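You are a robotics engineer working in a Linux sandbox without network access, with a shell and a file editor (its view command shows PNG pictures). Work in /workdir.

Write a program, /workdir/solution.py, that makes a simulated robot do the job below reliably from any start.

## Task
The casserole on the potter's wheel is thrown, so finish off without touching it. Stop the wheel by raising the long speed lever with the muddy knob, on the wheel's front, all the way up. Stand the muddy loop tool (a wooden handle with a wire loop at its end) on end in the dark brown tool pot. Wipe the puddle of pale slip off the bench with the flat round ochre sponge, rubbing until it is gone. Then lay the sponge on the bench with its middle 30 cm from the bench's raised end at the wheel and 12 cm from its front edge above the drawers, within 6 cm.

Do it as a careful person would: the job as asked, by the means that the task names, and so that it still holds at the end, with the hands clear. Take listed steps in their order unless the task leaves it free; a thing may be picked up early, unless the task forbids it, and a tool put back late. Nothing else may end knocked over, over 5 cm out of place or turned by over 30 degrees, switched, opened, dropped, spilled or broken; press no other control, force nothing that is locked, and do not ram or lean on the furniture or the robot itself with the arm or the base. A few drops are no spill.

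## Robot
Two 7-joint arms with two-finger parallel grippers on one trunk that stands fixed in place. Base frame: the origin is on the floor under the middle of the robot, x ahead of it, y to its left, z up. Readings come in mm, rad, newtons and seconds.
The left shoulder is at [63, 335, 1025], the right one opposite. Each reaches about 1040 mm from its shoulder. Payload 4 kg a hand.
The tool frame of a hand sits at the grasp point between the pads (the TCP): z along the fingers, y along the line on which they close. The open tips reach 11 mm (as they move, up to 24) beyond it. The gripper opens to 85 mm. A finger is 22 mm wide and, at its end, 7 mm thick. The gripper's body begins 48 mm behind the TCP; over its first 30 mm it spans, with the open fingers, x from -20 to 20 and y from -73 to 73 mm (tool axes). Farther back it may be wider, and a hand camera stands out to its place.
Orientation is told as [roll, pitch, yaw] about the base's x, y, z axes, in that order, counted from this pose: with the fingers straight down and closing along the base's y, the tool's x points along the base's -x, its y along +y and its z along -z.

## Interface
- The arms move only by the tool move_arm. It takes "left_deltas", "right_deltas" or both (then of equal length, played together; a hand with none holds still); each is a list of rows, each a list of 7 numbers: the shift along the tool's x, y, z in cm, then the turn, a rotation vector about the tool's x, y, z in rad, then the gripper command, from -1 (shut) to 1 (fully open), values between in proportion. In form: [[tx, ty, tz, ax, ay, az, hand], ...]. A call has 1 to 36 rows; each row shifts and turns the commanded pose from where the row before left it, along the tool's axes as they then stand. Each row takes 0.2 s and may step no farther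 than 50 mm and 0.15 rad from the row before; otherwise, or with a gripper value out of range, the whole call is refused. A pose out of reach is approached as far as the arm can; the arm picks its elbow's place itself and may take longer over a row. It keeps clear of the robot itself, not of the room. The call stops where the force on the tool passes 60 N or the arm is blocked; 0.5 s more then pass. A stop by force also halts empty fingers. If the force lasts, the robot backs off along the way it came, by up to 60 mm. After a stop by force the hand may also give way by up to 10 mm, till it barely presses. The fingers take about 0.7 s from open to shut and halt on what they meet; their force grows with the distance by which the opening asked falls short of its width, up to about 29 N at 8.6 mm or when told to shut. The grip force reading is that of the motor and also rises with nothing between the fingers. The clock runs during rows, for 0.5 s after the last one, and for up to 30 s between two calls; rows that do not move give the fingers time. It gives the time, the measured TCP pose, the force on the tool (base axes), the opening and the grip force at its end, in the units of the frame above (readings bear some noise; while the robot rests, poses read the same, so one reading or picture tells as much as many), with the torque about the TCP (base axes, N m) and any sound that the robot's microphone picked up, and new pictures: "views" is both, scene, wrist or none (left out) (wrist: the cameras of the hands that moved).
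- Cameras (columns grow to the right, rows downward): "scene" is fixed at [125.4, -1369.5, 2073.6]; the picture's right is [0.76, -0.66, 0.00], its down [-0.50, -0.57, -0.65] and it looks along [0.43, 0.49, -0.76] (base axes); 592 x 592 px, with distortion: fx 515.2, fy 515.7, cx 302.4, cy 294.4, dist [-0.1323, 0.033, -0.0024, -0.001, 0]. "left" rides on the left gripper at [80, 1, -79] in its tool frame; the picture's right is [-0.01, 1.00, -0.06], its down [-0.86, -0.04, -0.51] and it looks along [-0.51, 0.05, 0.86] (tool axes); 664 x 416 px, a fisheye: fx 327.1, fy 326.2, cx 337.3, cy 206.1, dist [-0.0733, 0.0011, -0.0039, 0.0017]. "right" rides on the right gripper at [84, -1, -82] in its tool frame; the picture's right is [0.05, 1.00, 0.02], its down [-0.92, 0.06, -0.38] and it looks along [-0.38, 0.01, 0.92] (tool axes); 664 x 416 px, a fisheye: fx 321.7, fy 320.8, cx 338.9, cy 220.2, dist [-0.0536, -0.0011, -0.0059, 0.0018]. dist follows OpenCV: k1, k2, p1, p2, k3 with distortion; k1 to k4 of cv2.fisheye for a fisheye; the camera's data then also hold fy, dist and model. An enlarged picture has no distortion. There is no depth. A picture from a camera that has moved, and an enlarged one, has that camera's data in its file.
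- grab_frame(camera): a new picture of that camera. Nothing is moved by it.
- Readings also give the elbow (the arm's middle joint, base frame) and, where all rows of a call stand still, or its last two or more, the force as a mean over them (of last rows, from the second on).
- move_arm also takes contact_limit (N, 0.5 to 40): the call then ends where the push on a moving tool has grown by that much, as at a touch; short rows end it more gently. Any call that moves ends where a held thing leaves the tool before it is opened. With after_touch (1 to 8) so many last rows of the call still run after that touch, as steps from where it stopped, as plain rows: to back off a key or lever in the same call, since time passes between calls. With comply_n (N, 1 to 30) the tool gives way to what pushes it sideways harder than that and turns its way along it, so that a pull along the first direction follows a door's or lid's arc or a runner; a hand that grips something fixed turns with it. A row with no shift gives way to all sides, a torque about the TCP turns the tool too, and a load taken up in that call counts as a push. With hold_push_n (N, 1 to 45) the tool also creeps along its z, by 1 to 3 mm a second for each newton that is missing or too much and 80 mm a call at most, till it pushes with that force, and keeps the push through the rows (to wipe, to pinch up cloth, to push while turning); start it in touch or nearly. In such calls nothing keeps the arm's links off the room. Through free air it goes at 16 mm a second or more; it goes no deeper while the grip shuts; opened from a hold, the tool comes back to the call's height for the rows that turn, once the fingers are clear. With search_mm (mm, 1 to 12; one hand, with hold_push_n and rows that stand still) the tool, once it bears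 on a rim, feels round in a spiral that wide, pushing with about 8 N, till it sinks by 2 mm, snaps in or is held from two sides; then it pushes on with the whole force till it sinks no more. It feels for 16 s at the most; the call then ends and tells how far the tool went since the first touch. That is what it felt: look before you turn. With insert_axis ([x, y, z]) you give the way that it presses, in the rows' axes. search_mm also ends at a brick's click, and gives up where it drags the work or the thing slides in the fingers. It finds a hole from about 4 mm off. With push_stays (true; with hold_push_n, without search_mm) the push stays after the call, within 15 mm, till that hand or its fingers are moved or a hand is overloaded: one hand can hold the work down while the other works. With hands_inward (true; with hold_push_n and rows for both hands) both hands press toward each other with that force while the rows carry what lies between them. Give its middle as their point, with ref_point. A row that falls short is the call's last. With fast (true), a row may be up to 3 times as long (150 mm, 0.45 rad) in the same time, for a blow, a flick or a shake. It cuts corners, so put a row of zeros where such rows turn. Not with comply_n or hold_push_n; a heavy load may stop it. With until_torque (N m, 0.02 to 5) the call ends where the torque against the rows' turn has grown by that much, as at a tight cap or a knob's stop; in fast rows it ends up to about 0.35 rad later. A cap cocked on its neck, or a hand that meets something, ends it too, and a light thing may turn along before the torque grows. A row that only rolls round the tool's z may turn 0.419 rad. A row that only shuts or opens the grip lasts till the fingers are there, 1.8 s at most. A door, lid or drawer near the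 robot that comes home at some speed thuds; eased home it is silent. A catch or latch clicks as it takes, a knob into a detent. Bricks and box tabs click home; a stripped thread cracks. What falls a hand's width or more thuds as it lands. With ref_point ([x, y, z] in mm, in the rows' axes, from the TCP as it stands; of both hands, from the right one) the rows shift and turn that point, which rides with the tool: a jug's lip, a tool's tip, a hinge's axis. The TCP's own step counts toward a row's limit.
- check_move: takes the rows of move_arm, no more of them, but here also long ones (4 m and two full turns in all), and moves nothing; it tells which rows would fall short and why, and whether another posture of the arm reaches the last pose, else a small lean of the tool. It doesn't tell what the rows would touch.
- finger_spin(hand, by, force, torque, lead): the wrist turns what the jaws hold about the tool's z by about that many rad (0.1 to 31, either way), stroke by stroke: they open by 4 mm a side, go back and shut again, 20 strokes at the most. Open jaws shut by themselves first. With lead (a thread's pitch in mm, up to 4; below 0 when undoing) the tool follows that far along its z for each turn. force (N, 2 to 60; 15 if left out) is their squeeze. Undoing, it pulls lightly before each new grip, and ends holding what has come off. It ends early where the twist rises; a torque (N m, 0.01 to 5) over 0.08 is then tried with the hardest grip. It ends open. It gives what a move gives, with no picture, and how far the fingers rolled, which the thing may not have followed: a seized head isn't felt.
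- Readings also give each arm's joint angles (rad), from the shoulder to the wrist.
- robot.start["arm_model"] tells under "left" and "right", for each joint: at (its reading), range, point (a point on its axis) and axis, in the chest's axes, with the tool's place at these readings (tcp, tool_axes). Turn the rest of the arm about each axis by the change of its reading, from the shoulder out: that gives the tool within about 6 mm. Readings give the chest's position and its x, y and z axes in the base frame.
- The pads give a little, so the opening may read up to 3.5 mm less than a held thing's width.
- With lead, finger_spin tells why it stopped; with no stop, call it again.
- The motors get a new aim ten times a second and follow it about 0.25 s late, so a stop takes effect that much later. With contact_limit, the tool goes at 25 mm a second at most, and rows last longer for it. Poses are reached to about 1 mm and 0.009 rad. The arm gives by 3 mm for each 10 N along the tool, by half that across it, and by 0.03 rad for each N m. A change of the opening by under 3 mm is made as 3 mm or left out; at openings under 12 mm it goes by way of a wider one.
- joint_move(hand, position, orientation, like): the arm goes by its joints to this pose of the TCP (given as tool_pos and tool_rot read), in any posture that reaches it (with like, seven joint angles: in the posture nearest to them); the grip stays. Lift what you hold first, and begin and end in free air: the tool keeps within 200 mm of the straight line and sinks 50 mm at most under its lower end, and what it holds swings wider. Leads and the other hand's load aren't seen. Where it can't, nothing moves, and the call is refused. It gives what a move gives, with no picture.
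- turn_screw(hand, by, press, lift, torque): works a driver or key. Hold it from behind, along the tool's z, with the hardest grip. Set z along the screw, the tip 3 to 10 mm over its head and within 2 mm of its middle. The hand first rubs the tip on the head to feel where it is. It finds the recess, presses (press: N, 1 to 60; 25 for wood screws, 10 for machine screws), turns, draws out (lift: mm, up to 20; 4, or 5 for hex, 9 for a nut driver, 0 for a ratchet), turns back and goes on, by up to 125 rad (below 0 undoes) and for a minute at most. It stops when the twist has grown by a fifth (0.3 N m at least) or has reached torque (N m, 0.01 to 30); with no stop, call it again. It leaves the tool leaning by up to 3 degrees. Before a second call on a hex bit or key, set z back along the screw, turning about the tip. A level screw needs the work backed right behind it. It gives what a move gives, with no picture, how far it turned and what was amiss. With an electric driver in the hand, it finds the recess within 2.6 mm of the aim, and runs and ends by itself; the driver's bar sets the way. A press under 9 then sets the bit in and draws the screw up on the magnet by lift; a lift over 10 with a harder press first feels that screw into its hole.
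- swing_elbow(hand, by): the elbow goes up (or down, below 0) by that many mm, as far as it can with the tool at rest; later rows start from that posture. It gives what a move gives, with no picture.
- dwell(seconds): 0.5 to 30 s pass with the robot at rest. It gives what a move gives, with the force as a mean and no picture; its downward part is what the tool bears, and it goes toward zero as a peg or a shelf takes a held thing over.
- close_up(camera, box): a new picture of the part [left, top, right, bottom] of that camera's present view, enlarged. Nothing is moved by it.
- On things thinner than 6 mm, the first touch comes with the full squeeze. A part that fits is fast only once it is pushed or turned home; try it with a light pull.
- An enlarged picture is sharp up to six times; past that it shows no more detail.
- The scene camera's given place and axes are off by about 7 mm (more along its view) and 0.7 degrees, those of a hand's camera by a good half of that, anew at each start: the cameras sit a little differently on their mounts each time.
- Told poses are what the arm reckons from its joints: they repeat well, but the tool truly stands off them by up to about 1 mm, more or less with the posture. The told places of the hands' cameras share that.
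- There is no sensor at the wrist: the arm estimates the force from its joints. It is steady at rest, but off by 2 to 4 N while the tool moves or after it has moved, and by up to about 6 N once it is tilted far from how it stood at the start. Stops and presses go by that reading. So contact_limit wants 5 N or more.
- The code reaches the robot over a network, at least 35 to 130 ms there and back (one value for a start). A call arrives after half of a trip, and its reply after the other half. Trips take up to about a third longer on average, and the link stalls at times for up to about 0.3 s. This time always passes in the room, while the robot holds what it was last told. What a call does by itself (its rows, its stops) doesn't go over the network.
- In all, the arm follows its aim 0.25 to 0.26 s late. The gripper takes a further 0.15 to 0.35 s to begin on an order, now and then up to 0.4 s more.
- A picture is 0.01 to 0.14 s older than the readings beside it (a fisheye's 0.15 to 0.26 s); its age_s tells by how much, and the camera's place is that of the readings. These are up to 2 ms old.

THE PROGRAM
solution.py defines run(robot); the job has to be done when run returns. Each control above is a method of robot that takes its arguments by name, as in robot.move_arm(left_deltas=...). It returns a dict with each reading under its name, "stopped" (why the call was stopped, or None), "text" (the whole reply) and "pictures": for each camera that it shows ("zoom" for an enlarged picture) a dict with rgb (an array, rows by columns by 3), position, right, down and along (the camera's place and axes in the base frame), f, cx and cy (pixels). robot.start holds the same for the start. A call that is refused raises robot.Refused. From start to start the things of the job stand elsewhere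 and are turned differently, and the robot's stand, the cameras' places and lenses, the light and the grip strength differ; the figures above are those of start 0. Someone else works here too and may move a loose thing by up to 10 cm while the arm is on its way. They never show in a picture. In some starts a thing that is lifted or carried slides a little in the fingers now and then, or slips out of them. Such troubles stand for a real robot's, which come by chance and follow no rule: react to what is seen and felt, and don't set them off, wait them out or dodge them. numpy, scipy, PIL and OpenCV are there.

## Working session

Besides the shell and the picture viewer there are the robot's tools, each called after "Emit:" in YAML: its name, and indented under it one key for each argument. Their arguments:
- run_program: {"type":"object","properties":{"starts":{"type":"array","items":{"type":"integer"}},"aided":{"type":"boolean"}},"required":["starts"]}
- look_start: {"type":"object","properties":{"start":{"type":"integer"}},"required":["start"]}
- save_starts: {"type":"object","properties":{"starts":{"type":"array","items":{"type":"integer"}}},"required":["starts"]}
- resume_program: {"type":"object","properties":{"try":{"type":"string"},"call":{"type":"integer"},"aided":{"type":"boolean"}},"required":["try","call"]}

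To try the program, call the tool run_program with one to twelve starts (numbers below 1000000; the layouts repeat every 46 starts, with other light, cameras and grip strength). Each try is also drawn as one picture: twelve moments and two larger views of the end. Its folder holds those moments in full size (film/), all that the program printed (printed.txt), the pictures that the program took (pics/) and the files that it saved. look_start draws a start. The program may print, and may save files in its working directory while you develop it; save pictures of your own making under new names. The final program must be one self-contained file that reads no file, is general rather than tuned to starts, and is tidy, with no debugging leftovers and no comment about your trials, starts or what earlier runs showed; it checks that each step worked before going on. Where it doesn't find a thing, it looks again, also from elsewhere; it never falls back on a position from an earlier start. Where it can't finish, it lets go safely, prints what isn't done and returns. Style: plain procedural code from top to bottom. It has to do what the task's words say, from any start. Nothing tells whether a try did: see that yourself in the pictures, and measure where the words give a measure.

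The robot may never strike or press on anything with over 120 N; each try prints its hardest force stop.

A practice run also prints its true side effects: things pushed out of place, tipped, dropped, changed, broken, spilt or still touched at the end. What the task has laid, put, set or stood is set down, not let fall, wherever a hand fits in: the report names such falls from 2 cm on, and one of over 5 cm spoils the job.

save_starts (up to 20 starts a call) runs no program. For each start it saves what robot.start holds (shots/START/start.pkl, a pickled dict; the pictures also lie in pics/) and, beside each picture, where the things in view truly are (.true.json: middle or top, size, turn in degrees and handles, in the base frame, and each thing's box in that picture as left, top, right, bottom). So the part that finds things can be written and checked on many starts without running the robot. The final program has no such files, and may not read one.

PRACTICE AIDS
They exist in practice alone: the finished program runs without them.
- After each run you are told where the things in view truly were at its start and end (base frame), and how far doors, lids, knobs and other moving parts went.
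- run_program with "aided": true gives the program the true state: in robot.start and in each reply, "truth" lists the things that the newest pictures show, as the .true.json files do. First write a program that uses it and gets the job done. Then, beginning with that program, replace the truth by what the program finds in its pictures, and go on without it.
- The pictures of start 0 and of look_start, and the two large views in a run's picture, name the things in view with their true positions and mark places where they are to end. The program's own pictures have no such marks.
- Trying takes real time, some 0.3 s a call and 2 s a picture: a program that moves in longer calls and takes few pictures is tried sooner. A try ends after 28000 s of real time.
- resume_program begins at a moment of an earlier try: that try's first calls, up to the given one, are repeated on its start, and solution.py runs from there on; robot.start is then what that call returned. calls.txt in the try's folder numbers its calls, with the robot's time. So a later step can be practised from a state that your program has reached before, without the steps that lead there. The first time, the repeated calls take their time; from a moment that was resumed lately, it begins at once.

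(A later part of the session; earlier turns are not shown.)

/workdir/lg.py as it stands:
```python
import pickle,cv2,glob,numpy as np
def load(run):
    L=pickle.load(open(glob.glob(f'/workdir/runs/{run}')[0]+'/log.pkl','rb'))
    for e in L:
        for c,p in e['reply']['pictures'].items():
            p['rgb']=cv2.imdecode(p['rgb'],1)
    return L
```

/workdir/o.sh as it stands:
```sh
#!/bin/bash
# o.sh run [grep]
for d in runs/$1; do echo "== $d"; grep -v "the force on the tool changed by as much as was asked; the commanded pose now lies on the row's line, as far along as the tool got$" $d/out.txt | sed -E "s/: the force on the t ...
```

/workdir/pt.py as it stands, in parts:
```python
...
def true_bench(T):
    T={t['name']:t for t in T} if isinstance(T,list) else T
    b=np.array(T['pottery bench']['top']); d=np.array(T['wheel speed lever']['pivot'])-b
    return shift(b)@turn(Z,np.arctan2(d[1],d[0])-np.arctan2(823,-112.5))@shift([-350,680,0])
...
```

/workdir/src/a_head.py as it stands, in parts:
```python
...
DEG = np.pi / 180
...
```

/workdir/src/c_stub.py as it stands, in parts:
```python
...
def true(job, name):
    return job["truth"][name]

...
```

Emit:
run_program:
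  starts: [13,8,46,48,50,70,76,63,55,51,73,56]
  aided: true

```text
start 13: the program ran to its end; ended at 220 s after 117 calls; force stops 0; side effects: none; picture: runs/018_start13/film.png
truly, at the start (base frame, mm): wheel speed lever middle [788.0, 32.0, 550.0], turned to 20.0 degrees (shut 0.0, open 30.0); muddy loop tool middle [608.0, -458.0, 730.0], turned -43.0 degrees; brown tool pot middle [772.0, -569.0, 780.0], turned -159.0 degrees; muddy round sponge middle [859.0, -234.0, 734.0]; pottery bench top [881.0, -833.0, 723.0], turned -90.0 degrees
truly, at the end (base frame, mm): wheel speed lever middle [788.0, 27.0, 564.0], turned to 0.1 degrees (shut 0.0, open 30.0); muddy loop tool middle [759.0, -556.0, 793.0], turned -25.0 degrees; brown tool pot middle [772.0, -569.0, 780.0], turned -159.0 degrees; muddy round sponge middle [647.0, -445.0, 734.0]; pottery bench top [881.0, -833.0, 723.0], turned -90.0 degrees
truly, parts that move: wheel speed lever turns from 0 (shut) to 30 (open) degrees: 20 at the start, -0 to 20 on the way, 0.1 at the end; wheel head turns from 0 (shut) to 360 (open) degrees: 26708.7 at the start, 26708.7 to 33694.6 on the way, 33694.6 at the end; wheel power switch turns from 0 (shut) to 24 (open) degrees: 24 at the start, 24 to 24 on the way, 24 at the end; wheel reverse switch turns from 0 (shut) to 24 (open) degrees: -0 at the start, -0 to -0 on the way, -0 at the end; calliper leg turns from 0 (shut) to 70 (open) degrees: 0 at the start, 0 to 0 on the way, 0 at the end; top bench drawer slides from 0 (shut) to 360 (open) mm: 0 at the start, 0 to 0 on the way, 0 at the end; banding wheel top turns from 0 (shut) to 360 (open) degrees: -0 at the start, -0 to -0 on the way, -0 at the end; middle bench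 drawer slides from 0 (shut) to 360 (open) mm: 0 at the start, 0 to 0 on the way, 0 at the end
Done.

start 8: the program ran to its end; ended at 217 s after 113 calls; force stops 0; side effects: none; picture: runs/018_start8/film.png
truly, at the start (base frame, mm): wheel speed lever middle [758.0, 113.0, 538.0], turned to 20.0 degrees (shut 0.0, open 30.0); muddy loop tool middle [599.0, -369.0, 718.0], turned 97.0 degrees; brown tool pot middle [765.0, -398.0, 768.0], turned 63.0 degrees; muddy round sponge middle [831.0, -153.0, 722.0]; pottery bench top [860.0, -751.0, 711.0], turned -89.0 degrees
truly, at the end (base frame, mm): wheel speed lever middle [758.0, 107.0, 552.0], turned to 0.0 degrees (shut 0.0, open 30.0); muddy loop tool middle [775.0, -382.0, 781.0], turned -122.0 degrees; brown tool pot middle [765.0, -398.0, 768.0], turned 63.0 degrees; muddy round sponge middle [622.0, -372.0, 722.0]; pottery bench top [860.0, -751.0, 711.0], turned -89.0 degrees
truly, parts that move: wheel speed lever turns from 0 (shut) to 30 (open) degrees: 20 at the start, -0 to 20 on the way, 0 at the end; wheel head turns from 0 (shut) to 360 (open) degrees: 22458.1 at the start, 22458.1 to 29270.5 on the way, 29270.5 at the end; wheel power switch turns from 0 (shut) to 24 (open) degrees: 24 at the start, 24 to 24 on the way, 24 at the end; wheel reverse switch turns from 0 (shut) to 24 (open) degrees: -0 at the start, -0 to -0 on the way, -0 at the end; calliper leg turns from 0 (shut) to 70 (open) degrees: 0 at the start, 0 to 0 on the way, 0 at the end; top bench drawer slides from 0 (shut) to 360 (open) mm: 0 at the start, 0 to 0 on the way, 0 at the end; middle bench drawer slides from 0 (shut) to 360 (open) mm: 0 at the start, 0 to 0 on the way, 0 at the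 end; banding wheel top turns from 0 (shut) to 360 (open) degrees: -0 at the start, -0 to -0 on the way, -0 at the end
Done.

start 46: the program ran to its end; ended at 232 s after 170 calls; force stops 0; side effects: none; picture: runs/018_start46/film.png
truly, at the start (base frame, mm): wheel speed lever middle [614.0, 232.0, 537.0], turned to 20.0 degrees (shut 0.0, open 30.0); muddy loop tool middle [882.0, -273.0, 717.0], turned -73.0 degrees; brown tool pot middle [992.0, -195.0, 767.0], turned -60.0 degrees; muddy round sponge middle [857.0, 101.0, 721.0]; pottery bench top [1308.0, -292.0, 709.0], turned -43.0 degrees
truly, at the end (base frame, mm): wheel speed lever middle [618.0, 228.0, 550.0], turned to 0.0 degrees (shut 0.0, open 30.0); muddy loop tool middle [882.0, -273.0, 717.0], turned -73.0 degrees; brown tool pot middle [992.0, -195.0, 767.0], turned -60.0 degrees; muddy round sponge middle [857.0, 101.0, 721.0]; pottery bench top [1308.0, -292.0, 709.0], turned -43.0 degrees
truly, parts that move: wheel speed lever turns from 0 (shut) to 30 (open) degrees: 20 at the start, -0 to 20 on the way, 0 at the end; wheel power switch turns from 0 (shut) to 24 (open) degrees: 24 at the start, 24 to 24 on the way, 24 at the end; wheel head turns from 0 (shut) to 360 (open) degrees: 28967.3 at the start, 28967.3 to 35244.7 on the way, 35244.7 at the end; wheel reverse switch turns from 0 (shut) to 24 (open) degrees: -0 at the start, -0 to -0 on the way, -0 at the end; top bench drawer slides from 0 (shut) to 360 (open) mm: 0 at the start, 0 to 0 on the way, 0 at the end; calliper leg turns from 0 (shut) to 70 (open) degrees: 0 at the start, 0 to 0 on the way, 0 at the end
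The attempt failed: no arm reaches the bench
The attempt failed: no arm reaches the bench
The attempt failed: no arm reaches the loop tool
The attempt failed: no arm reaches the loop tool
The attempt failed: no arm reaches the loop tool
The attempt failed: no arm reaches the loop tool
The attempt failed: no arm reaches the loop tool
The attempt failed: no arm reaches the loop tool
The attempt failed: no arm reaches the loop tool
The attempt failed: no arm reaches the loop tool
Not done: stand the loop tool in the pot; wipe up the slip and lay the sponge at its place

start 48: the program ran to its end; ended at 315 s after 181 calls; force stops 0; side effects: none; picture: runs/018_start48/film.png
truly, at the start (base frame, mm): wheel speed lever middle [694.0, 335.0, 533.0], turned to 20.0 degrees (shut 0.0, open 30.0); muddy loop tool middle [580.0, -172.0, 713.0], turned 112.0 degrees; brown tool pot middle [703.0, -231.0, 763.0], turned -77.0 degrees; muddy round sponge middle [768.0, 69.0, 717.0]; pottery bench top [796.0, -529.0, 706.0], turned -89.0 degrees
truly, at the end (base frame, mm): wheel speed lever middle [694.0, 329.0, 547.0], turned to 0.0 degrees (shut 0.0, open 30.0); muddy loop tool middle [712.0, -220.0, 775.0], turned -143.0 degrees; brown tool pot middle [703.0, -231.0, 763.0], turned -77.0 degrees; muddy round sponge middle [562.0, -150.0, 717.0]; pottery bench top [796.0, -529.0, 706.0], turned -89.0 degrees
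truly, parts that move: wheel speed lever turns from 0 (shut) to 30 (open) degrees: 20 at the start, 0 to 20 on the way, 0 at the end; wheel head turns from 0 (shut) to 360 (open) degrees: 23038.2 at the start, 23038.2 to 30124.6 on the way, 30124.6 at the end; wheel power switch turns from 0 (shut) to 24 (open) degrees: 24 at the start, 24 to 24 on the way, 24 at the end; wheel reverse switch turns from 0 (shut) to 24 (open) degrees: -0 at the start, -0 to -0 on the way, -0 at the end; calliper leg turns from 0 (shut) to 70 (open) degrees: 0 at the start, 0 to 0 on the way, 0 at the end; top bench drawer slides from 0 (shut) to 360 (open) mm: 0 at the start, 0 to 0 on the way, 0 at the end; banding wheel top turns from 0 (shut) to 360 (open) degrees: -0 at the start, -0 to -0 on the way, -0 at the end; middle bench drawer slides from 0 (shut) to 360 (open) mm: 0 at the start, 0 to 0 on the way, 0 at the end
The attempt failed: stopped in row 4 (right hand): the held thing left the tool; the commanded pose is now the measured one
The attempt failed: stopped in row 2 (right hand): the held thing left the tool; the commanded pose is now the measured one
Done.

start 50: the program ran to its end; ended at 227 s after 117 calls; force stops 0; side effects: none; picture: runs/018_start50/film.png
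truly, at the start (base frame, mm): wheel speed lever middle [703.0, 246.0, 547.0], turned to 20.0 degrees (shut 0.0, open 30.0); muddy loop tool middle [482.0, -231.0, 727.0], turned 48.0 degrees; brown tool pot middle [617.0, -317.0, 777.0], turned 146.0 degrees; muddy round sponge middle [743.0, -27.0, 731.0]; pottery bench top [698.0, -624.0, 719.0], turned -96.0 degrees; wet clay dab middle [718.0, 47.0, 732.0]
truly, at the end (base frame, mm): wheel speed lever middle [702.0, 241.0, 561.0], turned to 0.0 degrees (shut 0.0, open 30.0); muddy loop tool middle [615.0, -302.0, 789.0], turned -74.0 degrees; brown tool pot middle [617.0, -317.0, 777.0], turned 146.0 degrees; muddy round sponge middle [510.0, -219.0, 731.0]; pottery bench top [698.0, -624.0, 719.0], turned -96.0 degrees
truly, parts that move: wheel speed lever turns from 0 (shut) to 30 (open) degrees: 20 at the start, -0 to 20 on the way, 0 at the end; wheel head turns from 0 (shut) to 360 (open) degrees: 22227.5 at the start, 22227.5 to 29345.5 on the way, 29345.5 at the end; wheel power switch turns from 0 (shut) to 24 (open) degrees: 24 at the start, 24 to 24 on the way, 24 at the end; wheel reverse switch turns from 0 (shut) to 24 (open) degrees: -0 at the start, -0 to -0 on the way, -0 at the end; calliper leg turns from 0 (shut) to 70 (open) degrees: 0 at the start, 0 to 0 on the way, 0 at the end; top bench drawer slides from 0 (shut) to 360 (open) mm: 0 at the start, 0 to 0 on the way, 0 at the end; middle bench drawer slides from 0 (shut) to 360 (open) mm: 0 at the start, 0 to 0 on the way, 0 at the end; banding wheel top turns from 0 (shut) to 360 (open) degrees: -0 at the start, -0 to -0 on the way, -0 at the end
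Done.

start 70: the program ran to its end; ended at 248 s after 139 calls; force stops 0; side effects: none; picture: runs/018_start70/film.png
truly, at the start (base frame, mm): wheel speed lever middle [664.0, 133.0, 534.0], turned to 20.0 degrees (shut 0.0, open 30.0); muddy loop tool middle [432.0, -352.0, 714.0], turned 16.0 degrees; brown tool pot middle [602.0, -410.0, 764.0], turned 145.0 degrees; muddy round sponge middle [705.0, -140.0, 718.0]; pottery bench top [661.0, -737.0, 707.0], turned -96.0 degrees; wet clay dab middle [680.0, -66.0, 720.0]; middle-sized clay ball middle [724.0, -371.0, 738.0]
truly, at the end (base frame, mm): wheel speed lever middle [664.0, 128.0, 548.0], turned to 0.0 degrees (shut 0.0, open 30.0); muddy loop tool middle [610.0, -426.0, 776.0], turned 116.0 degrees; brown tool pot middle [602.0, -410.0, 764.0], turned 145.0 degrees; muddy round sponge middle [474.0, -334.0, 718.0]; pottery bench top [661.0, -737.0, 707.0], turned -96.0 degrees
truly, parts that move: wheel speed lever turns from 0 (shut) to 30 (open) degrees: 20 at the start, -0 to 20 on the way, 0 at the end; wheel head turns from 0 (shut) to 360 (open) degrees: 22621.2 at the start, 22621.2 to 29438.6 on the way, 29438.6 at the end; wheel power switch turns from 0 (shut) to 24 (open) degrees: 24 at the start, 24 to 24 on the way, 24 at the end; wheel reverse switch turns from 0 (shut) to 24 (open) degrees: -0 at the start, -0 to -0 on the way, -0 at the end; calliper leg turns from 0 (shut) to 70 (open) degrees: 0 at the start, 0 to 0 on the way, 0 at the end; top bench drawer slides from 0 (shut) to 360 (open) mm: 0 at the start, 0 to 0 on the way, 0 at the end; middle bench drawer slides from 0 (shut) to 360 (open) mm: 0 at the start, 0 to 0 on the way, 0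 at the end; banding wheel top turns from 0 (shut) to 360 (open) degrees: -0 at the start, -0 to -0 on the way, -0 at the end
The attempt failed: the loop tool has moved
Done.

start 76: the program ran to its end; ended at 275 s after 143 calls; force stops 0; side effects: none; picture: runs/018_start76/film.png
truly, at the start (base frame, mm): wheel speed lever middle [555.0, 242.0, 552.0], turned to 20.0 degrees (shut 0.0, open 30.0); muddy loop tool middle [386.0, -231.0, 732.0], turned 121.0 degrees; brown tool pot middle [534.0, -261.0, 782.0], turned 78.0 degrees; muddy round sponge middle [611.0, -28.0, 736.0]; pottery bench top [601.0, -627.0, 725.0], turned -93.0 degrees; wet clay dab middle [582.0, 43.0, 738.0]; wet clay casserole middle [770.0, 295.0, 773.0]; dry clay crumb middle [621.0, 230.0, 652.0], turned -73.0 degrees
truly, at the end (base frame, mm): wheel speed lever middle [554.0, 236.0, 566.0], turned to 0.0 degrees (shut 0.0, open 30.0); muddy loop tool middle [541.0, -276.0, 794.0], turned 119.0 degrees; brown tool pot middle [534.0, -261.0, 782.0], turned 78.0 degrees; muddy round sponge middle [393.0, -236.0, 736.0]; pottery bench top [601.0, -627.0, 725.0], turned -93.0 degrees
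truly, parts that move: wheel speed lever turns from 0 (shut) to 30 (open) degrees: 20 at the start, -0 to 20 on the way, 0 at the end; wheel head turns from 0 (shut) to 360 (open) degrees: 22747.8 at the start, 22747.8 to 29384.4 on the way, 29384.4 at the end; wheel power switch turns from 0 (shut) to 24 (open) degrees: 24 at the start, 24 to 24 on the way, 24 at the end; wheel reverse switch turns from 0 (shut) to 24 (open) degrees: -0 at the start, -0 to -0 on the way, -0 at the end; calliper leg turns from 0 (shut) to 70 (open) degrees: 0 at the start, 0 to 0 on the way, 0 at the end; banding wheel top turns from 0 (shut) to 360 (open) degrees: -0 at the start, -0 to -0 on the way, -0 at the end; top bench drawer slides from 0 (shut) to 360 (open) mm: 0 at the start, 0 to 0 on the way, 0 at the end; middle bench drawer slides from 0 (shut) to 360 (open) mm: 0 at the start, 0 to 0 on the way, 0 at the end
The attempt failed: the touches on the bench do not agree
Done.

start 63: the program ran to its end; ended at 222 s after 117 calls; force stops 0; side effects: none; picture: runs/018_start63/film.png
truly, at the start (base frame, mm): wheel speed lever middle [705.0, 241.0, 551.0], turned to 20.0 degrees (shut 0.0, open 30.0); muddy loop tool middle [522.0, -298.0, 731.0], turned -28.0 degrees; brown tool pot middle [665.0, -320.0, 781.0], turned 93.0 degrees; muddy round sponge middle [783.0, -24.0, 735.0]; pottery bench top [819.0, -621.0, 724.0], turned -89.0 degrees
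truly, at the end (base frame, mm): wheel speed lever middle [706.0, 236.0, 565.0], turned to 0.0 degrees (shut 0.0, open 30.0); muddy loop tool middle [652.0, -307.0, 793.0], turned -48.0 degrees; brown tool pot middle [665.0, -320.0, 781.0], turned 93.0 degrees; muddy round sponge middle [580.0, -247.0, 735.0]; pottery bench top [819.0, -621.0, 724.0], turned -89.0 degrees
truly, parts that move: wheel speed lever turns from 0 (shut) to 30 (open) degrees: 20 at the start, -0 to 20 on the way, 0 at the end; wheel head turns from 0 (shut) to 360 (open) degrees: 22970 at the start, 22970 to 30098.6 on the way, 30098.6 at the end; wheel power switch turns from 0 (shut) to 24 (open) degrees: 24 at the start, 24 to 24 on the way, 24 at the end; wheel reverse switch turns from 0 (shut) to 24 (open) degrees: -0 at the start, -0 to -0 on the way, -0 at the end; calliper leg turns from 0 (shut) to 70 (open) degrees: 0 at the start, 0 to 0 on the way, 0 at the end; top bench drawer slides from 0 (shut) to 360 (open) mm: 0 at the start, 0 to 0 on the way, 0 at the end; banding wheel top turns from 0 (shut) to 360 (open) degrees: -0 at the start, -0 to -0 on the way, -0 at the end; middle bench drawer slides from 0 (shut) to 360 (open) mm: 0 at the start, 0 to 0 on the way, 0 at the end
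Done.

start 55: the program ran to its end; ended at 130 s after 64 calls; force stops 0; side effects: none; picture: runs/018_start55/film.png
truly, at the start (base frame, mm): wheel speed lever middle [455.0, 45.0, 545.0], turned to 20.0 degrees (shut 0.0, open 30.0); muddy loop tool middle [387.0, -506.0, 725.0], turned -142.0 degrees; brown tool pot middle [524.0, -534.0, 776.0], turned 6.0 degrees; muddy round sponge middle [557.0, -212.0, 730.0]; pottery bench top [650.0, -803.0, 718.0], turned -83.0 degrees; wet clay casserole middle [659.0, 135.0, 766.0]; wet clay dab middle [516.0, -146.0, 731.0]; middle-sized clay ball middle [628.0, -432.0, 749.0]; muddy throwing bat middle [659.0, 135.0, 686.0], turned -113.0 degrees; square wooden rib middle [694.0, -148.0, 721.0], turned -83.0 degrees; wheel head middle [659.0, 135.0, 673.0], turned to 8250.0 degrees (shut 0.0, open 360.0)
truly, at the end (base frame, mm): wheel speed lever middle [455.0, 45.0, 545.0], turned to 20.0 degrees (shut 0.0, open 30.0); muddy loop tool middle [387.0, -506.0, 725.0], turned -142.0 degrees; brown tool pot middle [524.0, -534.0, 776.0], turned 6.0 degrees; muddy round sponge middle [557.0, -212.0, 730.0]; pottery bench top [650.0, -803.0, 718.0], turned -83.0 degrees
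truly, parts that move: wheel speed lever turns from 0 (shut) to 30 (open) degrees: 20 at the start, 20 to 20 on the way, 20 at the end; wheel head turns from 0 (shut) to 360 (open) degrees: 8250 at the start, 8250 to 68225.3 on the way, 68225.3 at the end; wheel power switch turns from 0 (shut) to 24 (open) degrees: 24 at the start, 24 to 24 on the way, 24 at the end; wheel reverse switch turns from 0 (shut) to 24 (open) degrees: -0 at the start, -0 to -0 on the way, -0 at the end
The attempt failed: no arm reaches the lever
The attempt failed: the lever was not found
The attempt failed: the lever was not found
The attempt failed: the lever was not found
The attempt failed: the lever was not found
The attempt failed: no arm reaches the lever
The attempt failed: no arm reaches the lever
The attempt failed: no arm reaches the lever
Not done: stop the wheel; stand the loop tool in the pot; wipe up the slip and lay the sponge at its place

start 51: the program ran to its end; ended at 250 s after 131 calls; force stops 0; side effects: none; picture: runs/018_start51/film.png
truly, at the start (base frame, mm): wheel speed lever middle [626.0, 55.0, 544.0], turned to 20.0 degrees (shut 0.0, open 30.0); muddy loop tool middle [473.0, -365.0, 724.0], turned 94.0 degrees; brown tool pot middle [564.0, -506.0, 774.0], turned -87.0 degrees; muddy round sponge middle [674.0, -217.0, 728.0]; pottery bench top [647.0, -815.0, 717.0], turned -95.0 degrees
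truly, at the end (base frame, mm): wheel speed lever middle [625.0, 49.0, 558.0], turned to 0.0 degrees (shut 0.0, open 30.0); muddy loop tool middle [565.0, -524.0, 786.0], turned 98.0 degrees; brown tool pot middle [564.0, -506.0, 774.0], turned -87.0 degrees; muddy round sponge middle [447.0, -418.0, 728.0]; pottery bench top [647.0, -815.0, 717.0], turned -95.0 degrees
truly, parts that move: wheel speed lever turns from 0 (shut) to 30 (open) degrees: 20 at the start, -0 to 20 on the way, 0 at the end; wheel head turns from 0 (shut) to 360 (open) degrees: 32757.2 at the start, 32757.2 to 39575.1 on the way, 39575.1 at the end; wheel power switch turns from 0 (shut) to 24 (open) degrees: 24 at the start, 24 to 24 on the way, 24 at the end; wheel reverse switch turns from 0 (shut) to 24 (open) degrees: -0 at the start, -0 to -0 on the way, -0 at the end; calliper leg turns from 0 (shut) to 70 (open) degrees: 0 at the start, 0 to 0 on the way, 0 at the end; top bench drawer slides from 0 (shut) to 360 (open) mm: 0 at the start, 0 to 0 on the way, 0 at the end; middle bench drawer slides from 0 (shut) to 360 (open) mm: 0 at the start, 0 to 0 on the way, 0 at the end; banding wheel top turns from 0 (shut) to 360 (open) degrees: -0 at the start, -0 to -0 on the way, -0 at the end
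The attempt failed: the loop tool has moved
Done.

start 73: the program ran to its end; ended at 237 s after 129 calls; force stops 0; side effects: none; picture: runs/018_start73/film.png
truly, at the start (base frame, mm): wheel speed lever middle [463.0, 787.0, 552.0], turned to 20.0 degrees (shut 0.0, open 30.0); muddy loop tool middle [625.0, 319.0, 732.0], turned 122.0 degrees; brown tool pot middle [834.0, 287.0, 782.0], turned -75.0 degrees; muddy round sponge middle [686.0, 624.0, 736.0]; pottery bench top [1079.0, 173.0, 724.0], turned -51.0 degrees
truly, at the end (base frame, mm): wheel speed lever middle [466.0, 783.0, 566.0], turned to 0.0 degrees (shut 0.0, open 30.0); muddy loop tool middle [842.0, 300.0, 793.0], turned -122.0 degrees; brown tool pot middle [834.0, 287.0, 782.0], turned -75.0 degrees; muddy round sponge middle [661.0, 323.0, 736.0]; pottery bench top [1079.0, 173.0, 724.0], turned -51.0 degrees
truly, parts that move: wheel speed lever turns from 0 (shut) to 30 (open) degrees: 20 at the start, -0 to 20 on the way, 0 at the end; wheel head turns from 0 (shut) to 360 (open) degrees: 30602.6 at the start, 30602.6 to 37037.2 on the way, 37037.2 at the end; wheel power switch turns from 0 (shut) to 24 (open) degrees: 24 at the start, 24 to 24 on the way, 24 at the end; wheel reverse switch turns from 0 (shut) to 24 (open) degrees: -0 at the start, -0 to -0 on the way, -0 at the end; calliper leg turns from 0 (shut) to 70 (open) degrees: 0 at the start, 0 to 0 on the way, 0 at the end; top bench drawer slides from 0 (shut) to 360 (open) mm: 0 at the start, 0 to 0 on the way, 0 at the end; middle bench drawer slides from 0 (shut) to 360 (open) mm: 0 at the start, 0 to 0 on the way, 0 at the end; banding wheel top turns from 0 (shut) to 360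 (open) degrees: -0 at the start, -0 to -0 on the way, -0 at the end
The attempt failed: the loop tool has moved
Done.

start 56: the program ran to its end; ended at 223 s after 117 calls; force stops 0; side effects: none; picture: runs/018_start56/film.png
truly, at the start (base frame, mm): wheel speed lever middle [872.0, 247.0, 538.0], turned to 20.0 degrees (shut 0.0, open 30.0); muddy loop tool middle [616.0, -346.0, 718.0], turned -145.0 degrees; brown tool pot middle [788.0, -349.0, 768.0], turned -100.0 degrees; muddy round sponge middle [927.0, -23.0, 722.0]; pottery bench top [914.0, -622.0, 711.0], turned -93.0 degrees
truly, at the end (base frame, mm): wheel speed lever middle [871.0, 242.0, 552.0], turned to 0.0 degrees (shut 0.0, open 30.0); muddy loop tool middle [804.0, -342.0, 780.0], turned -161.0 degrees; brown tool pot middle [788.0, -349.0, 768.0], turned -100.0 degrees; muddy round sponge middle [697.0, -224.0, 722.0]; pottery bench top [914.0, -622.0, 711.0], turned -93.0 degrees
truly, parts that move: wheel speed lever turns from 0 (shut) to 30 (open) degrees: 20 at the start, -0 to 20 on the way, 0 at the end; wheel head turns from 0 (shut) to 360 (open) degrees: 22450.3 at the start, 22450.3 to 29962.3 on the way, 29962.3 at the end; wheel power switch turns from 0 (shut) to 24 (open) degrees: 24 at the start, 24 to 24 on the way, 24 at the end; wheel reverse switch turns from 0 (shut) to 24 (open) degrees: -0 at the start, -0 to -0 on the way, -0 at the end; calliper leg turns from 0 (shut) to 70 (open) degrees: 0 at the start, 0 to 0 on the way, 0 at the end; top bench drawer slides from 0 (shut) to 360 (open) mm: 0 at the start, 0 to 0 on the way, 0 at the end; banding wheel top turns from 0 (shut) to 360 (open) degrees: -0 at the start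, -0 to -0 on the way, -0 at the end
Done.
```

```bash
cd /workdir && ls; cat src/c_stub.py | head -50; nproc; free -g | head -2
```

```text
build.sh
bx.sh
ed.py
geo.py
head0.py
kt.py
lg.py
mk_tool.py
mock.py
mockall.sh
mont.py
my
o.sh
pics
pm.py
pt.py
pv.py
runs
shots
solution.py
src
start0
t1.py
t10.py
t2.py
t3.py
t4.py
t5.py
t6.py
t7.py
t8.py
t9.py
t_cal.py
tab.py
tab2.py
td.py
tr.py
# ---------------------------------------------------------------- seeing (aided)

def picture(job, hand):
    reply = job["robot"].grab_frame(camera=hand)
    job["truth"] = {**job.get("truth", {}), **{t["name"]: t for t in reply["truth"]}}
    job["pic"] = reply["pictures"][hand]
    return job["pic"]

def zoom(job, hand, point, size):
    c = job["pic"]
    Q = (apply(job["bench"], point) - c["position"]) @ np.array([c["right"], c["down"], c["along"]]).T
    r = np.hypot(Q[0], Q[1]); t = np.arctan2(r, Q[2])
    u, v = c["cx"] + c["f"] * t * Q[0] / r, c["cy"] + c["f"] * t * Q[1] / r
    h = size * c["f"] / norm(Q)
    job["robot"].close_up(camera=hand, box=[int(max(0, u - h)), int(max(0, v - h)), int(min(663, u + h)), int(min(415, v + h))])

def true(job, name):
    return job["truth"][name]

def local(job, p):
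    return apply(np.linalg.inv(job["bench"]), p)

def find_bench(job, views):
    job["truth"] = {t["name"]: t for t in job["robot"].start["truth"]}
    b = np.array(true(job, "pottery bench")["top"]); d = np.array(true(job, "wheel speed lever")["pivot"]) - b
    return shift(b) @ turn(Z, np.arctan2(d[1], d[0]) - np.arctan2(823, -112.5)) @ shift([-350, 680, 0])

def find_lever(job, views):
    t = true(job, "wheel speed lever")
    return local(job, t["pivot"]), LEVER_UP - t["now"] * DEG

def find_tool(job, view):
    t = true(job, "muddy loop tool")
    yaw = t["yaw"] * DEG - np.arctan2(job["bench"][1, 0], job["bench"][0, 0])
    return local(job, t["centre"])[:2] - 65 * np.array([np.cos(yaw), np.sin(yaw)]), yaw

def find_pot(job, view):
    return local(job, true(job, "brown tool pot")["centre"])[:2]

def find_sponge(job, view):
    return local(job, true(job, "muddy round sponge")["centre"])[:2]

def find_puddle(job, view):
    g = np.stack(np.meshgrid(np.arange(150, 300, 4.), np.arange(-260, -80, 4.)), -1).reshape(-1, 2)
    return g[(np.abs((g - [226, -171]) / [54, 72]) ** 2.5).sum(1) < 1]
2
               total        used        free      shared  buff/cache   available
Mem:               3           0           3           0           0           3
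```

```bash
cd /workdir && ./o.sh 018_start46 . 170 | head -44; ./o.sh 018_start55 . 170 | head -14;  ./o.sh 018_start76 "touch|bench" 170
```

```text
== runs/018_start46
bench 1.0 ERR [0.8 1.7 6. -0.1]
 approach the lever left swing 2.7
lever left [25. 20.] [237.2 141.3 -182.4] 10.40 ERR [0.8 -0.2 4.6] now 20.0
 push stopped in row 11 (left hand) [-2.8, -1.7, -3.7]
 lever after 30.58 ERR [0.8 -0.2 4.6] now 0.0
 approach the bench right 1.1
 approach the bench right 1.1
 touch [85. -240.] stopped in row 20 (right hand) -4.54 [-2.2, 0.9, 1.3]
The attempt failed: no arm reaches the bench
 approach the bench right 1.1
 approach the bench right 1.1
 touch [85. -240.] stopped in row 21 (right hand) -4.24 [-1.2, 1.6, 0.1]
The attempt failed: no arm reaches the bench
 approach the bench right 1.1
 approach the bench right 1.1
 touch [85. -240.] stopped in row 19 (right hand) -4.36 [-1.2, -0.1, 3.3]
 approach the bench right 0.6
 touch [110. -120.] stopped in row 21 (right hand) -4.65 [-1.1, -0.3, 1.2]
bench felt 1.0 ERR [1.3 -1.1 1.5 0.1]
 approach the pot right 0.9
 seek the pot [201.1 -383.3 115. ] right [198.4 -380.3 115. ] [0 57]
pot [198.4 -380.3] False ERR [-3.9 2.1]
 scene pot [202.4 -371. ] [52 54]
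 approach the loop tool right 0.9
 seek the loop tool [130 -280 0] right [82.7 -333.7 0. ] 234 87
 approach the loop tool right 0.8
 seek the loop tool [82.7 -333.7 0. ] right [82.7 -333.7 0. ] 231 92
tool [82.7 -333.7 4.2] ERR [0.5 0.2 -1. ] 0.2
 scene pot [202.4 -371. ] [50 54]
The attempt failed: no arm reaches the loop tool
 approach the pot right 0.9
 seek the pot [201.1 -383.3 115. ] right [198.4 -381.3 115. ] [0 58]
pot [198.4 -381.3] False ERR [-3.9 1.1]
 scene pot [202.4 -371.3] [50 53]
 approach the loop tool right 0.9
 seek the loop tool [130 -280 0] right [82.7 -333.7 0. ] 234 83
 approach the loop tool right 0.8
 seek the loop tool [82.7 -333.7 0. ] right [82.6 -333.7 0. ] 232 90
tool [82.6 -333.7 4.2] ERR [0.5 0.1 -1. ] -0.1
 scene pot [202.4 -371.3] [51 54]
The attempt failed: no arm reaches the loop tool
 approach the pot right 0.9
 seek the pot [201.1 -383.3 115. ] right [198.5 -380.7 115. ] [0 57]
== runs/018_start55
bench 1.0 ERR [-0.7 2.6 -3. 0.4]
The attempt failed: no arm reaches the lever
 approach the lever left 0.5
 approach the lever left 0.4
The attempt failed: the lever was not found
 approach the lever left 0.6
 approach the lever left 0.5
The attempt failed: the lever was not found
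 approach the lever left 0.5
 approach the lever left 0.7
The attempt failed: the lever was not found
 approach the lever left 0.7
 approach the lever left 0.9
== runs/018_start76
bench 1.0 ERR [-0.9 -8.6 -10. -0.1]
 approach the bench right 0.8
 approach the bench right 2.7
 touch [60. -400.] stopped in row 9 (right hand) 11.48 [1.2, -0.7, 3.3]
 approach the bench right swing 0.5
 touch [110. -100.] stopped in row 11 (right hand) 9.56 [-0.4, -0.9, 0.9]
 approach the bench right 2.8
 touch [60. -400.] stopped in row 7 (right hand) 11.32 [2.0, -0.4, 2.1]
 approach the bench right 1.0
 touch [60. -240.] stopped in row 8 (right hand) 13.70 [-0.9, -1.7, 2.4]
The attempt failed: the touches on the bench do not agree
 approach the bench right 1.5
 approach the bench right swing 3.0
 touch [60. -400.] stopped in row 8 (right hand) 11.50 [2.3, -1.5, 2.2]
 approach the bench right swing 0.5
 touch [110. -100.] stopped in row 9 (right hand) 9.48 [0.6, -2.2, 2.8]
 approach the bench right 2.8
 touch [60. -400.] stopped in row 8 (right hand) 11.42 [-0.9, -1.2, 1.8]
bench felt 1.0 ERR [1.5 0.9 0.5 -0.2]
 approach the middle of the bench right 0.5
 approach a place on the bench right 0.5
```

```bash
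cd /workdir && cat mock.py mockall.sh; cat > t11.py <<'E'
from pt import *
import json
rows=[]
for d in sorted(glob.glob('shots/*'),key=lambda s:int(s.split('/')[1])):
    T={}
    for f in glob.glob(d+'/pics/*.true.json'):
        j=json.load(open(f)); j=j if isinstance(j,list) else j.get('things',j)
        T.update({t['name']:t for t in j})
    try: B=true_bench(T)
    except KeyError as e: print(d,'missing',e); continue
    rows.append((int(d[6:]),*B[:2,3].round(),round(np.arctan2(B[1,0],B[0,0])/DEG)))
print(' '.join('%d:(%d,%d,%d)'%r for r in rows))
E
python t11.py
```

```text
import sys,pickle,numpy as np,time,io,contextlib
import solution as S
from tab2 import truth
from scipy.spatial.transform import Rotation as Rot
np.set_printoptions(precision=2,suppress=True,linewidth=200)
class Mock:
    class Refused(Exception): pass
    def __init__(s,n,yaw=None):
        s.start=pickle.load(open(f'shots/{n}/start.pkl','rb')); th=truth(n)
        if yaw is not None: th['muddy loop tool']['yaw']=yaw
        s.start['truth']=list(th.values())
        s.j={'robot':s,'now':s.start,'bench':np.eye(4)};s.q={h:np.array([s.start[h+'_joint angles']]) for h in S.HANDS};s.w={h:85 for h in S.HANDS};s.t=0;s.sw=[]
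    def r(s):
        r=dict(s.start)
        for h in S.HANDS:
            T=S.arm_chain(s.j,h,s.q[h])[0][0]
            r[h+'_tool_pos']=list(T[:3,3]);r[h+'_tool_rot']=list(Rot.from_matrix(T[:3,:3]@S.FINGERS_DOWN).as_euler('xyz'));r[h+'_joint angles']=list(s.q[h][0]);r[h+'_gripper_width']=s.w[h]
        return r
    def grab_frame(s,**k): return s.r()
    def close_up(s,**k): return s.r()
    def joint_move(s,hand,position,orientation,like):
        d=np.abs(s.q[hand]-like).max();s.t+=3.2*d+.5;s.sw.append(hand[0]+'%.1f'%d);s.q[hand]=np.array([like]);return s.r()
    def move_arm(s,**k):
        for h in S.HANDS:
            if h+'_deltas' in k:
                T=S.arm_chain(s.j,h,s.q[h])[0][0];lo,hi=np.transpose(s.start['arm_model'][h]['range'])
                for row in k[h+'_deltas']:
                    assert np.linalg.norm(row[:3])<=5 and np.linalg.norm(row[3:6])<=.15
                    D=S.shift(np.array(row[:3])*10);D[:3,:3]=Rot.from_rotvec(row[3:6]).as_matrix();T=T@D
                    s.q[h]=S.solve(s.j,h,s.q[h],T[None],4);s.w[h]=max(14,(row[6]+1)*42.5);s.t+=.2
                    if (s.q[h]<lo).any() or (s.q[h]>hi).any(): s.sw.append('LIMIT')
                s.t+=.5
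        return s.r()
if __name__=='__main__':
  for n in map(int,sys.argv[1:]):
    m=Mock(n);t=time.time();o=io.StringIO()
    try:
        with contextlib.redirect_stdout(o): S._run(m)
    except S.Unfinished as e: print('FAIL',e)
    print(n,'cpu %.0f sim %.0f'%(time.time()-t,m.t),' '.join(m.sw),'|',' | '.join(l[:38] for l in o.getvalue().split('\n') if l.startswith(('lever l','lever r','tool l','tool r','pot','sponge','wipe'))))
OMP_NUM_THREADS=1 python mock.py $(seq 0 16) > my/o1 2>&1 & OMP_NUM_THREADS=1 python mock.py $(seq 17 33) > my/o2 2>&1; wait; cat my/o1 my/o2 | sed -E 's/([0-9]\.[0-9])[0-9]+/\1/g; s/\.0//g; s/ None//; s/left/L/g; s/right/R/g'
0:(485,-109,2) 1:(259,-23,-1) 2:(440,147,1) 3:(365,-41,-6) 4:(427,92,-6) 5:(516,-126,40) 6:(274,21,5) 7:(431,13,-5) 8:(503,-75,1) 9:(528,220,7) 10:(605,77,-3) 11:(533,116,5) 12:(433,105,-3) 13:(531,-153,0) 14:(454,-47,-4) 15:(315,-45,2) 16:(475,-306,-45) 17:(497,-281,-44) 18:(626,23,5) 19:(501,83,-1) 20:(402,-87,0) 21:(367,-62,4) 22:(549,77,-5) 23:(488,2,2) 24:(389,-22,-6) 25:(318,-30,1) 26:(482,-376,-43) 27:(609,72,-6) 28:(322,-30,3) 29:(294,1,-4) 30:(482,-40,-3) 31:(447,-44,41) 32:(389,17,4) 33:(435,104,-4) 64:(626,23,5) 110:(626,23,5) 156:(626,23,5) 202:(626,23,5) 248:(626,23,5)
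```

Emit:
save_starts:
  starts: [46,47,48,49,50,51,52,53,54,55,56,57,58,59,60,61,62,63,65,66]

```text
shots/46: start.pkl, pics/000_scene.true.json, pics/000_right.true.json, pics/000_left.true.json
shots/47: start.pkl, pics/000_scene.true.json, pics/000_right.true.json, pics/000_left.true.json
shots/48: start.pkl, pics/000_scene.true.json, pics/000_right.true.json, pics/000_left.true.json
shots/49: start.pkl, pics/000_scene.true.json, pics/000_right.true.json, pics/000_left.true.json
shots/50: start.pkl, pics/000_scene.true.json, pics/000_right.true.json, pics/000_left.true.json
shots/51: start.pkl, pics/000_scene.true.json, pics/000_right.true.json, pics/000_left.true.json
shots/52: start.pkl, pics/000_scene.true.json, pics/000_right.true.json, pics/000_left.true.json
shots/53: start.pkl, pics/000_scene.true.json, pics/000_right.true.json, pics/000_left.true.json
shots/54: start.pkl, pics/000_scene.true.json, pics/000_right.true.json, pics/000_left.true.json
shots/55: start.pkl, pics/000_scene.true.json, pics/000_right.true.json, pics/000_left.true.json
shots/56: start.pkl, pics/000_scene.true.json, pics/000_right.true.json, pics/000_left.true.json
shots/57: start.pkl, pics/000_scene.true.json, pics/000_right.true.json, pics/000_left.true.json
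shots/58: start.pkl, pics/000_scene.true.json, pics/000_right.true.json, pics/000_left.true.json
shots/59: start.pkl, pics/000_scene.true.json, pics/000_right.true.json, pics/000_left.true.json
shots/60: start.pkl, pics/000_scene.true.json, pics/000_right.true.json, pics/000_left.true.json
shots/61: start.pkl, pics/000_scene.true.json, pics/000_right.true.json, pics/000_left.true.json
shots/62: start.pkl, pics/000_scene.true.json, pics/000_right.true.json, pics/000_left.true.json
shots/63: start.pkl, pics/000_scene.true.json, pics/000_right.true.json, pics/000_left.true.json
shots/65: start.pkl, pics/000_scene.true.json, pics/000_right.true.json, pics/000_left.true.json
shots/66: start.pkl, pics/000_scene.true.json, pics/000_right.true.json, pics/000_left.true.json
```

Emit:
save_starts:
  starts: [67,68,69,70,71,72,73,74,75,76,77,78,79,92,93,94,95,96,97,98]

```text
shots/67: start.pkl, pics/000_scene.true.json, pics/000_right.true.json, pics/000_left.true.json
shots/68: start.pkl, pics/000_scene.true.json, pics/000_right.true.json, pics/000_left.true.json
shots/69: start.pkl, pics/000_scene.true.json, pics/000_right.true.json, pics/000_left.true.json
shots/70: start.pkl, pics/000_scene.true.json, pics/000_right.true.json, pics/000_left.true.json
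shots/71: start.pkl, pics/000_scene.true.json, pics/000_right.true.json, pics/000_left.true.json
shots/72: start.pkl, pics/000_scene.true.json, pics/000_right.true.json, pics/000_left.true.json
shots/73: start.pkl, pics/000_scene.true.json, pics/000_right.true.json, pics/000_left.true.json
shots/74: start.pkl, pics/000_scene.true.json, pics/000_right.true.json, pics/000_left.true.json
shots/75: start.pkl, pics/000_scene.true.json, pics/000_right.true.json, pics/000_left.true.json
shots/76: start.pkl, pics/000_scene.true.json, pics/000_right.true.json, pics/000_left.true.json
shots/77: start.pkl, pics/000_scene.true.json, pics/000_right.true.json, pics/000_left.true.json
shots/78: start.pkl, pics/000_scene.true.json, pics/000_right.true.json, pics/000_left.true.json
shots/79: start.pkl, pics/000_scene.true.json, pics/000_right.true.json, pics/000_left.true.json
shots/92: start.pkl, pics/000_scene.true.json, pics/000_right.true.json, pics/000_left.true.json
shots/93: start.pkl, pics/000_scene.true.json, pics/000_right.true.json, pics/000_left.true.json
shots/94: start.pkl, pics/000_scene.true.json, pics/000_right.true.json, pics/000_left.true.json
shots/95: start.pkl, pics/000_scene.true.json, pics/000_right.true.json, pics/000_left.true.json
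shots/96: start.pkl, pics/000_scene.true.json, pics/000_right.true.json, pics/000_left.true.json
shots/97: start.pkl, pics/000_scene.true.json, pics/000_right.true.json, pics/000_left.true.json
shots/98: start.pkl, pics/000_scene.true.json, pics/000_right.true.json, pics/000_left.true.json
```

```bash
cd /workdir && python t11.py | sed 's/.*33:[^ ]* //'; cat tab2.py | head -12
```

```text
46:(573,-82,47) 47:(259,-23,-1) 48:(440,148,1) 49:(365,-40,-6) 50:(427,91,-6) 51:(354,-108,-5) 52:(473,39,5) 53:(431,13,-5) 54:(503,-75,1) 55:(222,-169,7) 56:(605,77,-3) 57:(533,116,5) 58:(274,-36,-3) 59:(483,-156,45) 60:(454,-47,-4) 61:(315,-45,2) 62:(475,-306,-45) 63:(453,50,1) 64:(626,23,5) 65:(501,83,-1) 66:(402,-87,0) 67:(367,-62,4) 68:(549,77,-5) 69:(544,-146,2) 70:(389,-22,-6) 71:(318,-30,1) 72:(310,-34,2) 73:(379,482,39) 74:(322,-30,3) 75:(294,1,-4) 76:(288,71,-3) 77:(523,22,41) 78:(389,17,4) 79:(435,104,-4) 92:(511,-306,-43) 93:(259,-23,-1) 94:(440,148,1) 95:(365,-41,-6) 96:(427,91,-6) 97:(462,-16,-5) 98:(618,102,5) 110:(626,23,5) 156:(626,23,5) 202:(626,23,5) 248:(626,23,5)
import json,glob,pickle,sys,numpy as np
np.set_printoptions(precision=0,suppress=True,linewidth=200)
def truth(s):
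    th={}
    for c in ['scene','left','right']:
        for t in json.load(open(f'shots/{s}/pics/000_{c}.true.json'))['things']: th[t['name']]=t
    return th
def frame(th):
    b=np.array(th['pottery bench']['top']); p=np.array(th['wheel speed lever']['pivot'])
    d=p-b
    a=np.arctan2(d[1],d[0])-np.arctan2(823,-112.5)
    return b,a
```

Emit:
save_starts:
  starts: [139,185,231,277,140,186,232,278,101,147,193,239,285,331,138,184,230,276,322,368]

```text
shots/139: start.pkl, pics/000_scene.true.json, pics/000_right.true.json, pics/000_left.true.json
shots/185: start.pkl, pics/000_scene.true.json, pics/000_right.true.json, pics/000_left.true.json
shots/231: start.pkl, pics/000_scene.true.json, pics/000_right.true.json, pics/000_left.true.json
shots/277: start.pkl, pics/000_scene.true.json, pics/000_right.true.json, pics/000_left.true.json
shots/140: start.pkl, pics/000_scene.true.json, pics/000_right.true.json, pics/000_left.true.json
shots/186: start.pkl, pics/000_scene.true.json, pics/000_right.true.json, pics/000_left.true.json
shots/232: start.pkl, pics/000_scene.true.json, pics/000_right.true.json, pics/000_left.true.json
shots/278: start.pkl, pics/000_scene.true.json, pics/000_right.true.json, pics/000_left.true.json
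shots/101: start.pkl, pics/000_scene.true.json, pics/000_right.true.json, pics/000_left.true.json
shots/147: start.pkl, pics/000_scene.true.json, pics/000_right.true.json, pics/000_left.true.json
shots/193: start.pkl, pics/000_scene.true.json, pics/000_right.true.json, pics/000_left.true.json
shots/239: start.pkl, pics/000_scene.true.json, pics/000_right.true.json, pics/000_left.true.json
shots/285: start.pkl, pics/000_scene.true.json, pics/000_right.true.json, pics/000_left.true.json
shots/331: start.pkl, pics/000_scene.true.json, pics/000_right.true.json, pics/000_left.true.json
shots/138: start.pkl, pics/000_scene.true.json, pics/000_right.true.json, pics/000_left.true.json
shots/184: start.pkl, pics/000_scene.true.json, pics/000_right.true.json, pics/000_left.true.json
shots/230: start.pkl, pics/000_scene.true.json, pics/000_right.true.json, pics/000_left.true.json
shots/276: start.pkl, pics/000_scene.true.json, pics/000_right.true.json, pics/000_left.true.json
shots/322: start.pkl, pics/000_scene.true.json, pics/000_right.true.json, pics/000_left.true.json
shots/368: start.pkl, pics/000_scene.true.json, pics/000_right.true.json, pics/000_left.true.json
```

```bash
cd /workdir && python t11.py | tr ' ' '\n' | awk -F: '{a[$1%46]=a[$1%46]" "$0} END{for(k=0;k<46;k++) if(k==0||k==1||k==2||k==9) print k,a[k]}'
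```

```text
0  0:(485,-109,2) 46:(573,-82,47) 92:(511,-306,-43) 138:(485,-109,2) 184:(485,-109,2) 230:(485,-109,2) 276:(485,-109,2) 322:(485,-109,2) 368:(485,-109,2)
1  1:(259,-23,-1) 47:(259,-23,-1) 93:(259,-23,-1) 139:(259,-23,-1) 185:(259,-23,-1) 231:(259,-23,-1) 277:(259,-23,-1)
2  2:(440,147,1) 48:(440,148,1) 94:(440,148,1) 140:(440,148,1) 186:(440,147,1) 232:(440,147,1) 278:(440,147,1)
9  9:(528,220,7) 55:(222,-169,7) 101:(528,220,7) 147:(528,220,7) 193:(222,-169,7) 239:(528,220,7) 285:(222,-169,7) 331:(528,220,7)
```

Emit:
save_starts:
  starts: [99,100,102,103,104,105,106,107,108,109,111,112,113,114,115,116,117,118,119,120]

```text
shots/99: start.pkl, pics/000_scene.true.json, pics/000_right.true.json, pics/000_left.true.json
shots/100: start.pkl, pics/000_scene.true.json, pics/000_right.true.json, pics/000_left.true.json
shots/102: start.pkl, pics/000_scene.true.json, pics/000_right.true.json, pics/000_left.true.json
shots/103: start.pkl, pics/000_scene.true.json, pics/000_right.true.json, pics/000_left.true.json
shots/104: start.pkl, pics/000_scene.true.json, pics/000_right.true.json, pics/000_left.true.json
shots/105: start.pkl, pics/000_scene.true.json, pics/000_right.true.json, pics/000_left.true.json
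shots/106: start.pkl, pics/000_scene.true.json, pics/000_right.true.json, pics/000_left.true.json
shots/107: start.pkl, pics/000_scene.true.json, pics/000_right.true.json, pics/000_left.true.json
shots/108: start.pkl, pics/000_scene.true.json, pics/000_right.true.json, pics/000_left.true.json
shots/109: start.pkl, pics/000_scene.true.json, pics/000_right.true.json, pics/000_left.true.json
shots/111: start.pkl, pics/000_scene.true.json, pics/000_right.true.json, pics/000_left.true.json
shots/112: start.pkl, pics/000_scene.true.json, pics/000_right.true.json, pics/000_left.true.json
shots/113: start.pkl, pics/000_scene.true.json, pics/000_right.true.json, pics/000_left.true.json
shots/114: start.pkl, pics/000_scene.true.json, pics/000_right.true.json, pics/000_left.true.json
shots/115: start.pkl, pics/000_scene.true.json, pics/000_right.true.json, pics/000_left.true.json
shots/116: start.pkl, pics/000_scene.true.json, pics/000_right.true.json, pics/000_left.true.json
shots/117: start.pkl, pics/000_scene.true.json, pics/000_right.true.json, pics/000_left.true.json
shots/118: start.pkl, pics/000_scene.true.json, pics/000_right.true.json, pics/000_left.true.json
shots/119: start.pkl, pics/000_scene.true.json, pics/000_right.true.json, pics/000_left.true.json
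shots/120: start.pkl, pics/000_scene.true.json, pics/000_right.true.json, pics/000_left.true.json
```

Emit:
save_starts:
  starts: [121,122,123,124,125,141,142,143,144,145,146,148,149,150,151,152,153,154,155,157]

```text
shots/121: start.pkl, pics/000_scene.true.json, pics/000_right.true.json, pics/000_left.true.json
shots/122: start.pkl, pics/000_scene.true.json, pics/000_right.true.json, pics/000_left.true.json
shots/123: start.pkl, pics/000_scene.true.json, pics/000_right.true.json, pics/000_left.true.json
shots/124: start.pkl, pics/000_scene.true.json, pics/000_right.true.json, pics/000_left.true.json
shots/125: start.pkl, pics/000_scene.true.json, pics/000_right.true.json, pics/000_left.true.json
shots/141: start.pkl, pics/000_scene.true.json, pics/000_right.true.json, pics/000_left.true.json
shots/142: start.pkl, pics/000_scene.true.json, pics/000_right.true.json, pics/000_left.true.json
shots/143: start.pkl, pics/000_scene.true.json, pics/000_right.true.json, pics/000_left.true.json
shots/144: start.pkl, pics/000_scene.true.json, pics/000_right.true.json, pics/000_left.true.json
shots/145: start.pkl, pics/000_scene.true.json, pics/000_right.true.json, pics/000_left.true.json
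shots/146: start.pkl, pics/000_scene.true.json, pics/000_right.true.json, pics/000_left.true.json
shots/148: start.pkl, pics/000_scene.true.json, pics/000_right.true.json, pics/000_left.true.json
shots/149: start.pkl, pics/000_scene.true.json, pics/000_right.true.json, pics/000_left.true.json
shots/150: start.pkl, pics/000_scene.true.json, pics/000_right.true.json, pics/000_left.true.json
shots/151: start.pkl, pics/000_scene.true.json, pics/000_right.true.json, pics/000_left.true.json
shots/152: start.pkl, pics/000_scene.true.json, pics/000_right.true.json, pics/000_left.true.json
shots/153: start.pkl, pics/000_scene.true.json, pics/000_right.true.json, pics/000_left.true.json
shots/154: start.pkl, pics/000_scene.true.json, pics/000_right.true.json, pics/000_left.true.json
shots/155: start.pkl, pics/000_scene.true.json, pics/000_right.true.json, pics/000_left.true.json
shots/157: start.pkl, pics/000_scene.true.json, pics/000_right.true.json, pics/000_left.true.json
```

Emit:
save_starts:
  starts: [158,159,160,161,162,163,164,165,166,167,168,169,170,171,189,190,196,197,200,201]

```text
shots/158: start.pkl, pics/000_scene.true.json, pics/000_right.true.json, pics/000_left.true.json
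shots/159: start.pkl, pics/000_scene.true.json, pics/000_right.true.json, pics/000_left.true.json
shots/160: start.pkl, pics/000_scene.true.json, pics/000_right.true.json, pics/000_left.true.json
shots/161: start.pkl, pics/000_scene.true.json, pics/000_right.true.json, pics/000_left.true.json
shots/162: start.pkl, pics/000_scene.true.json, pics/000_right.true.json, pics/000_left.true.json
shots/163: start.pkl, pics/000_scene.true.json, pics/000_right.true.json, pics/000_left.true.json
shots/164: start.pkl, pics/000_scene.true.json, pics/000_right.true.json, pics/000_left.true.json
shots/165: start.pkl, pics/000_scene.true.json, pics/000_right.true.json, pics/000_left.true.json
shots/166: start.pkl, pics/000_scene.true.json, pics/000_right.true.json, pics/000_left.true.json
shots/167: start.pkl, pics/000_scene.true.json, pics/000_right.true.json, pics/000_left.true.json
shots/168: start.pkl, pics/000_scene.true.json, pics/000_right.true.json, pics/000_left.true.json
shots/169: start.pkl, pics/000_scene.true.json, pics/000_right.true.json, pics/000_left.true.json
shots/170: start.pkl, pics/000_scene.true.json, pics/000_right.true.json, pics/000_left.true.json
shots/171: start.pkl, pics/000_scene.true.json, pics/000_right.true.json, pics/000_left.true.json
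shots/189: start.pkl, pics/000_scene.true.json, pics/000_right.true.json, pics/000_left.true.json
shots/190: start.pkl, pics/000_scene.true.json, pics/000_right.true.json, pics/000_left.true.json
shots/196: start.pkl, pics/000_scene.true.json, pics/000_right.true.json, pics/000_left.true.json
shots/197: start.pkl, pics/000_scene.true.json, pics/000_right.true.json, pics/000_left.true.json
shots/200: start.pkl, pics/000_scene.true.json, pics/000_right.true.json, pics/000_left.true.json
shots/201: start.pkl, pics/000_scene.true.json, pics/000_right.true.json, pics/000_left.true.json
```

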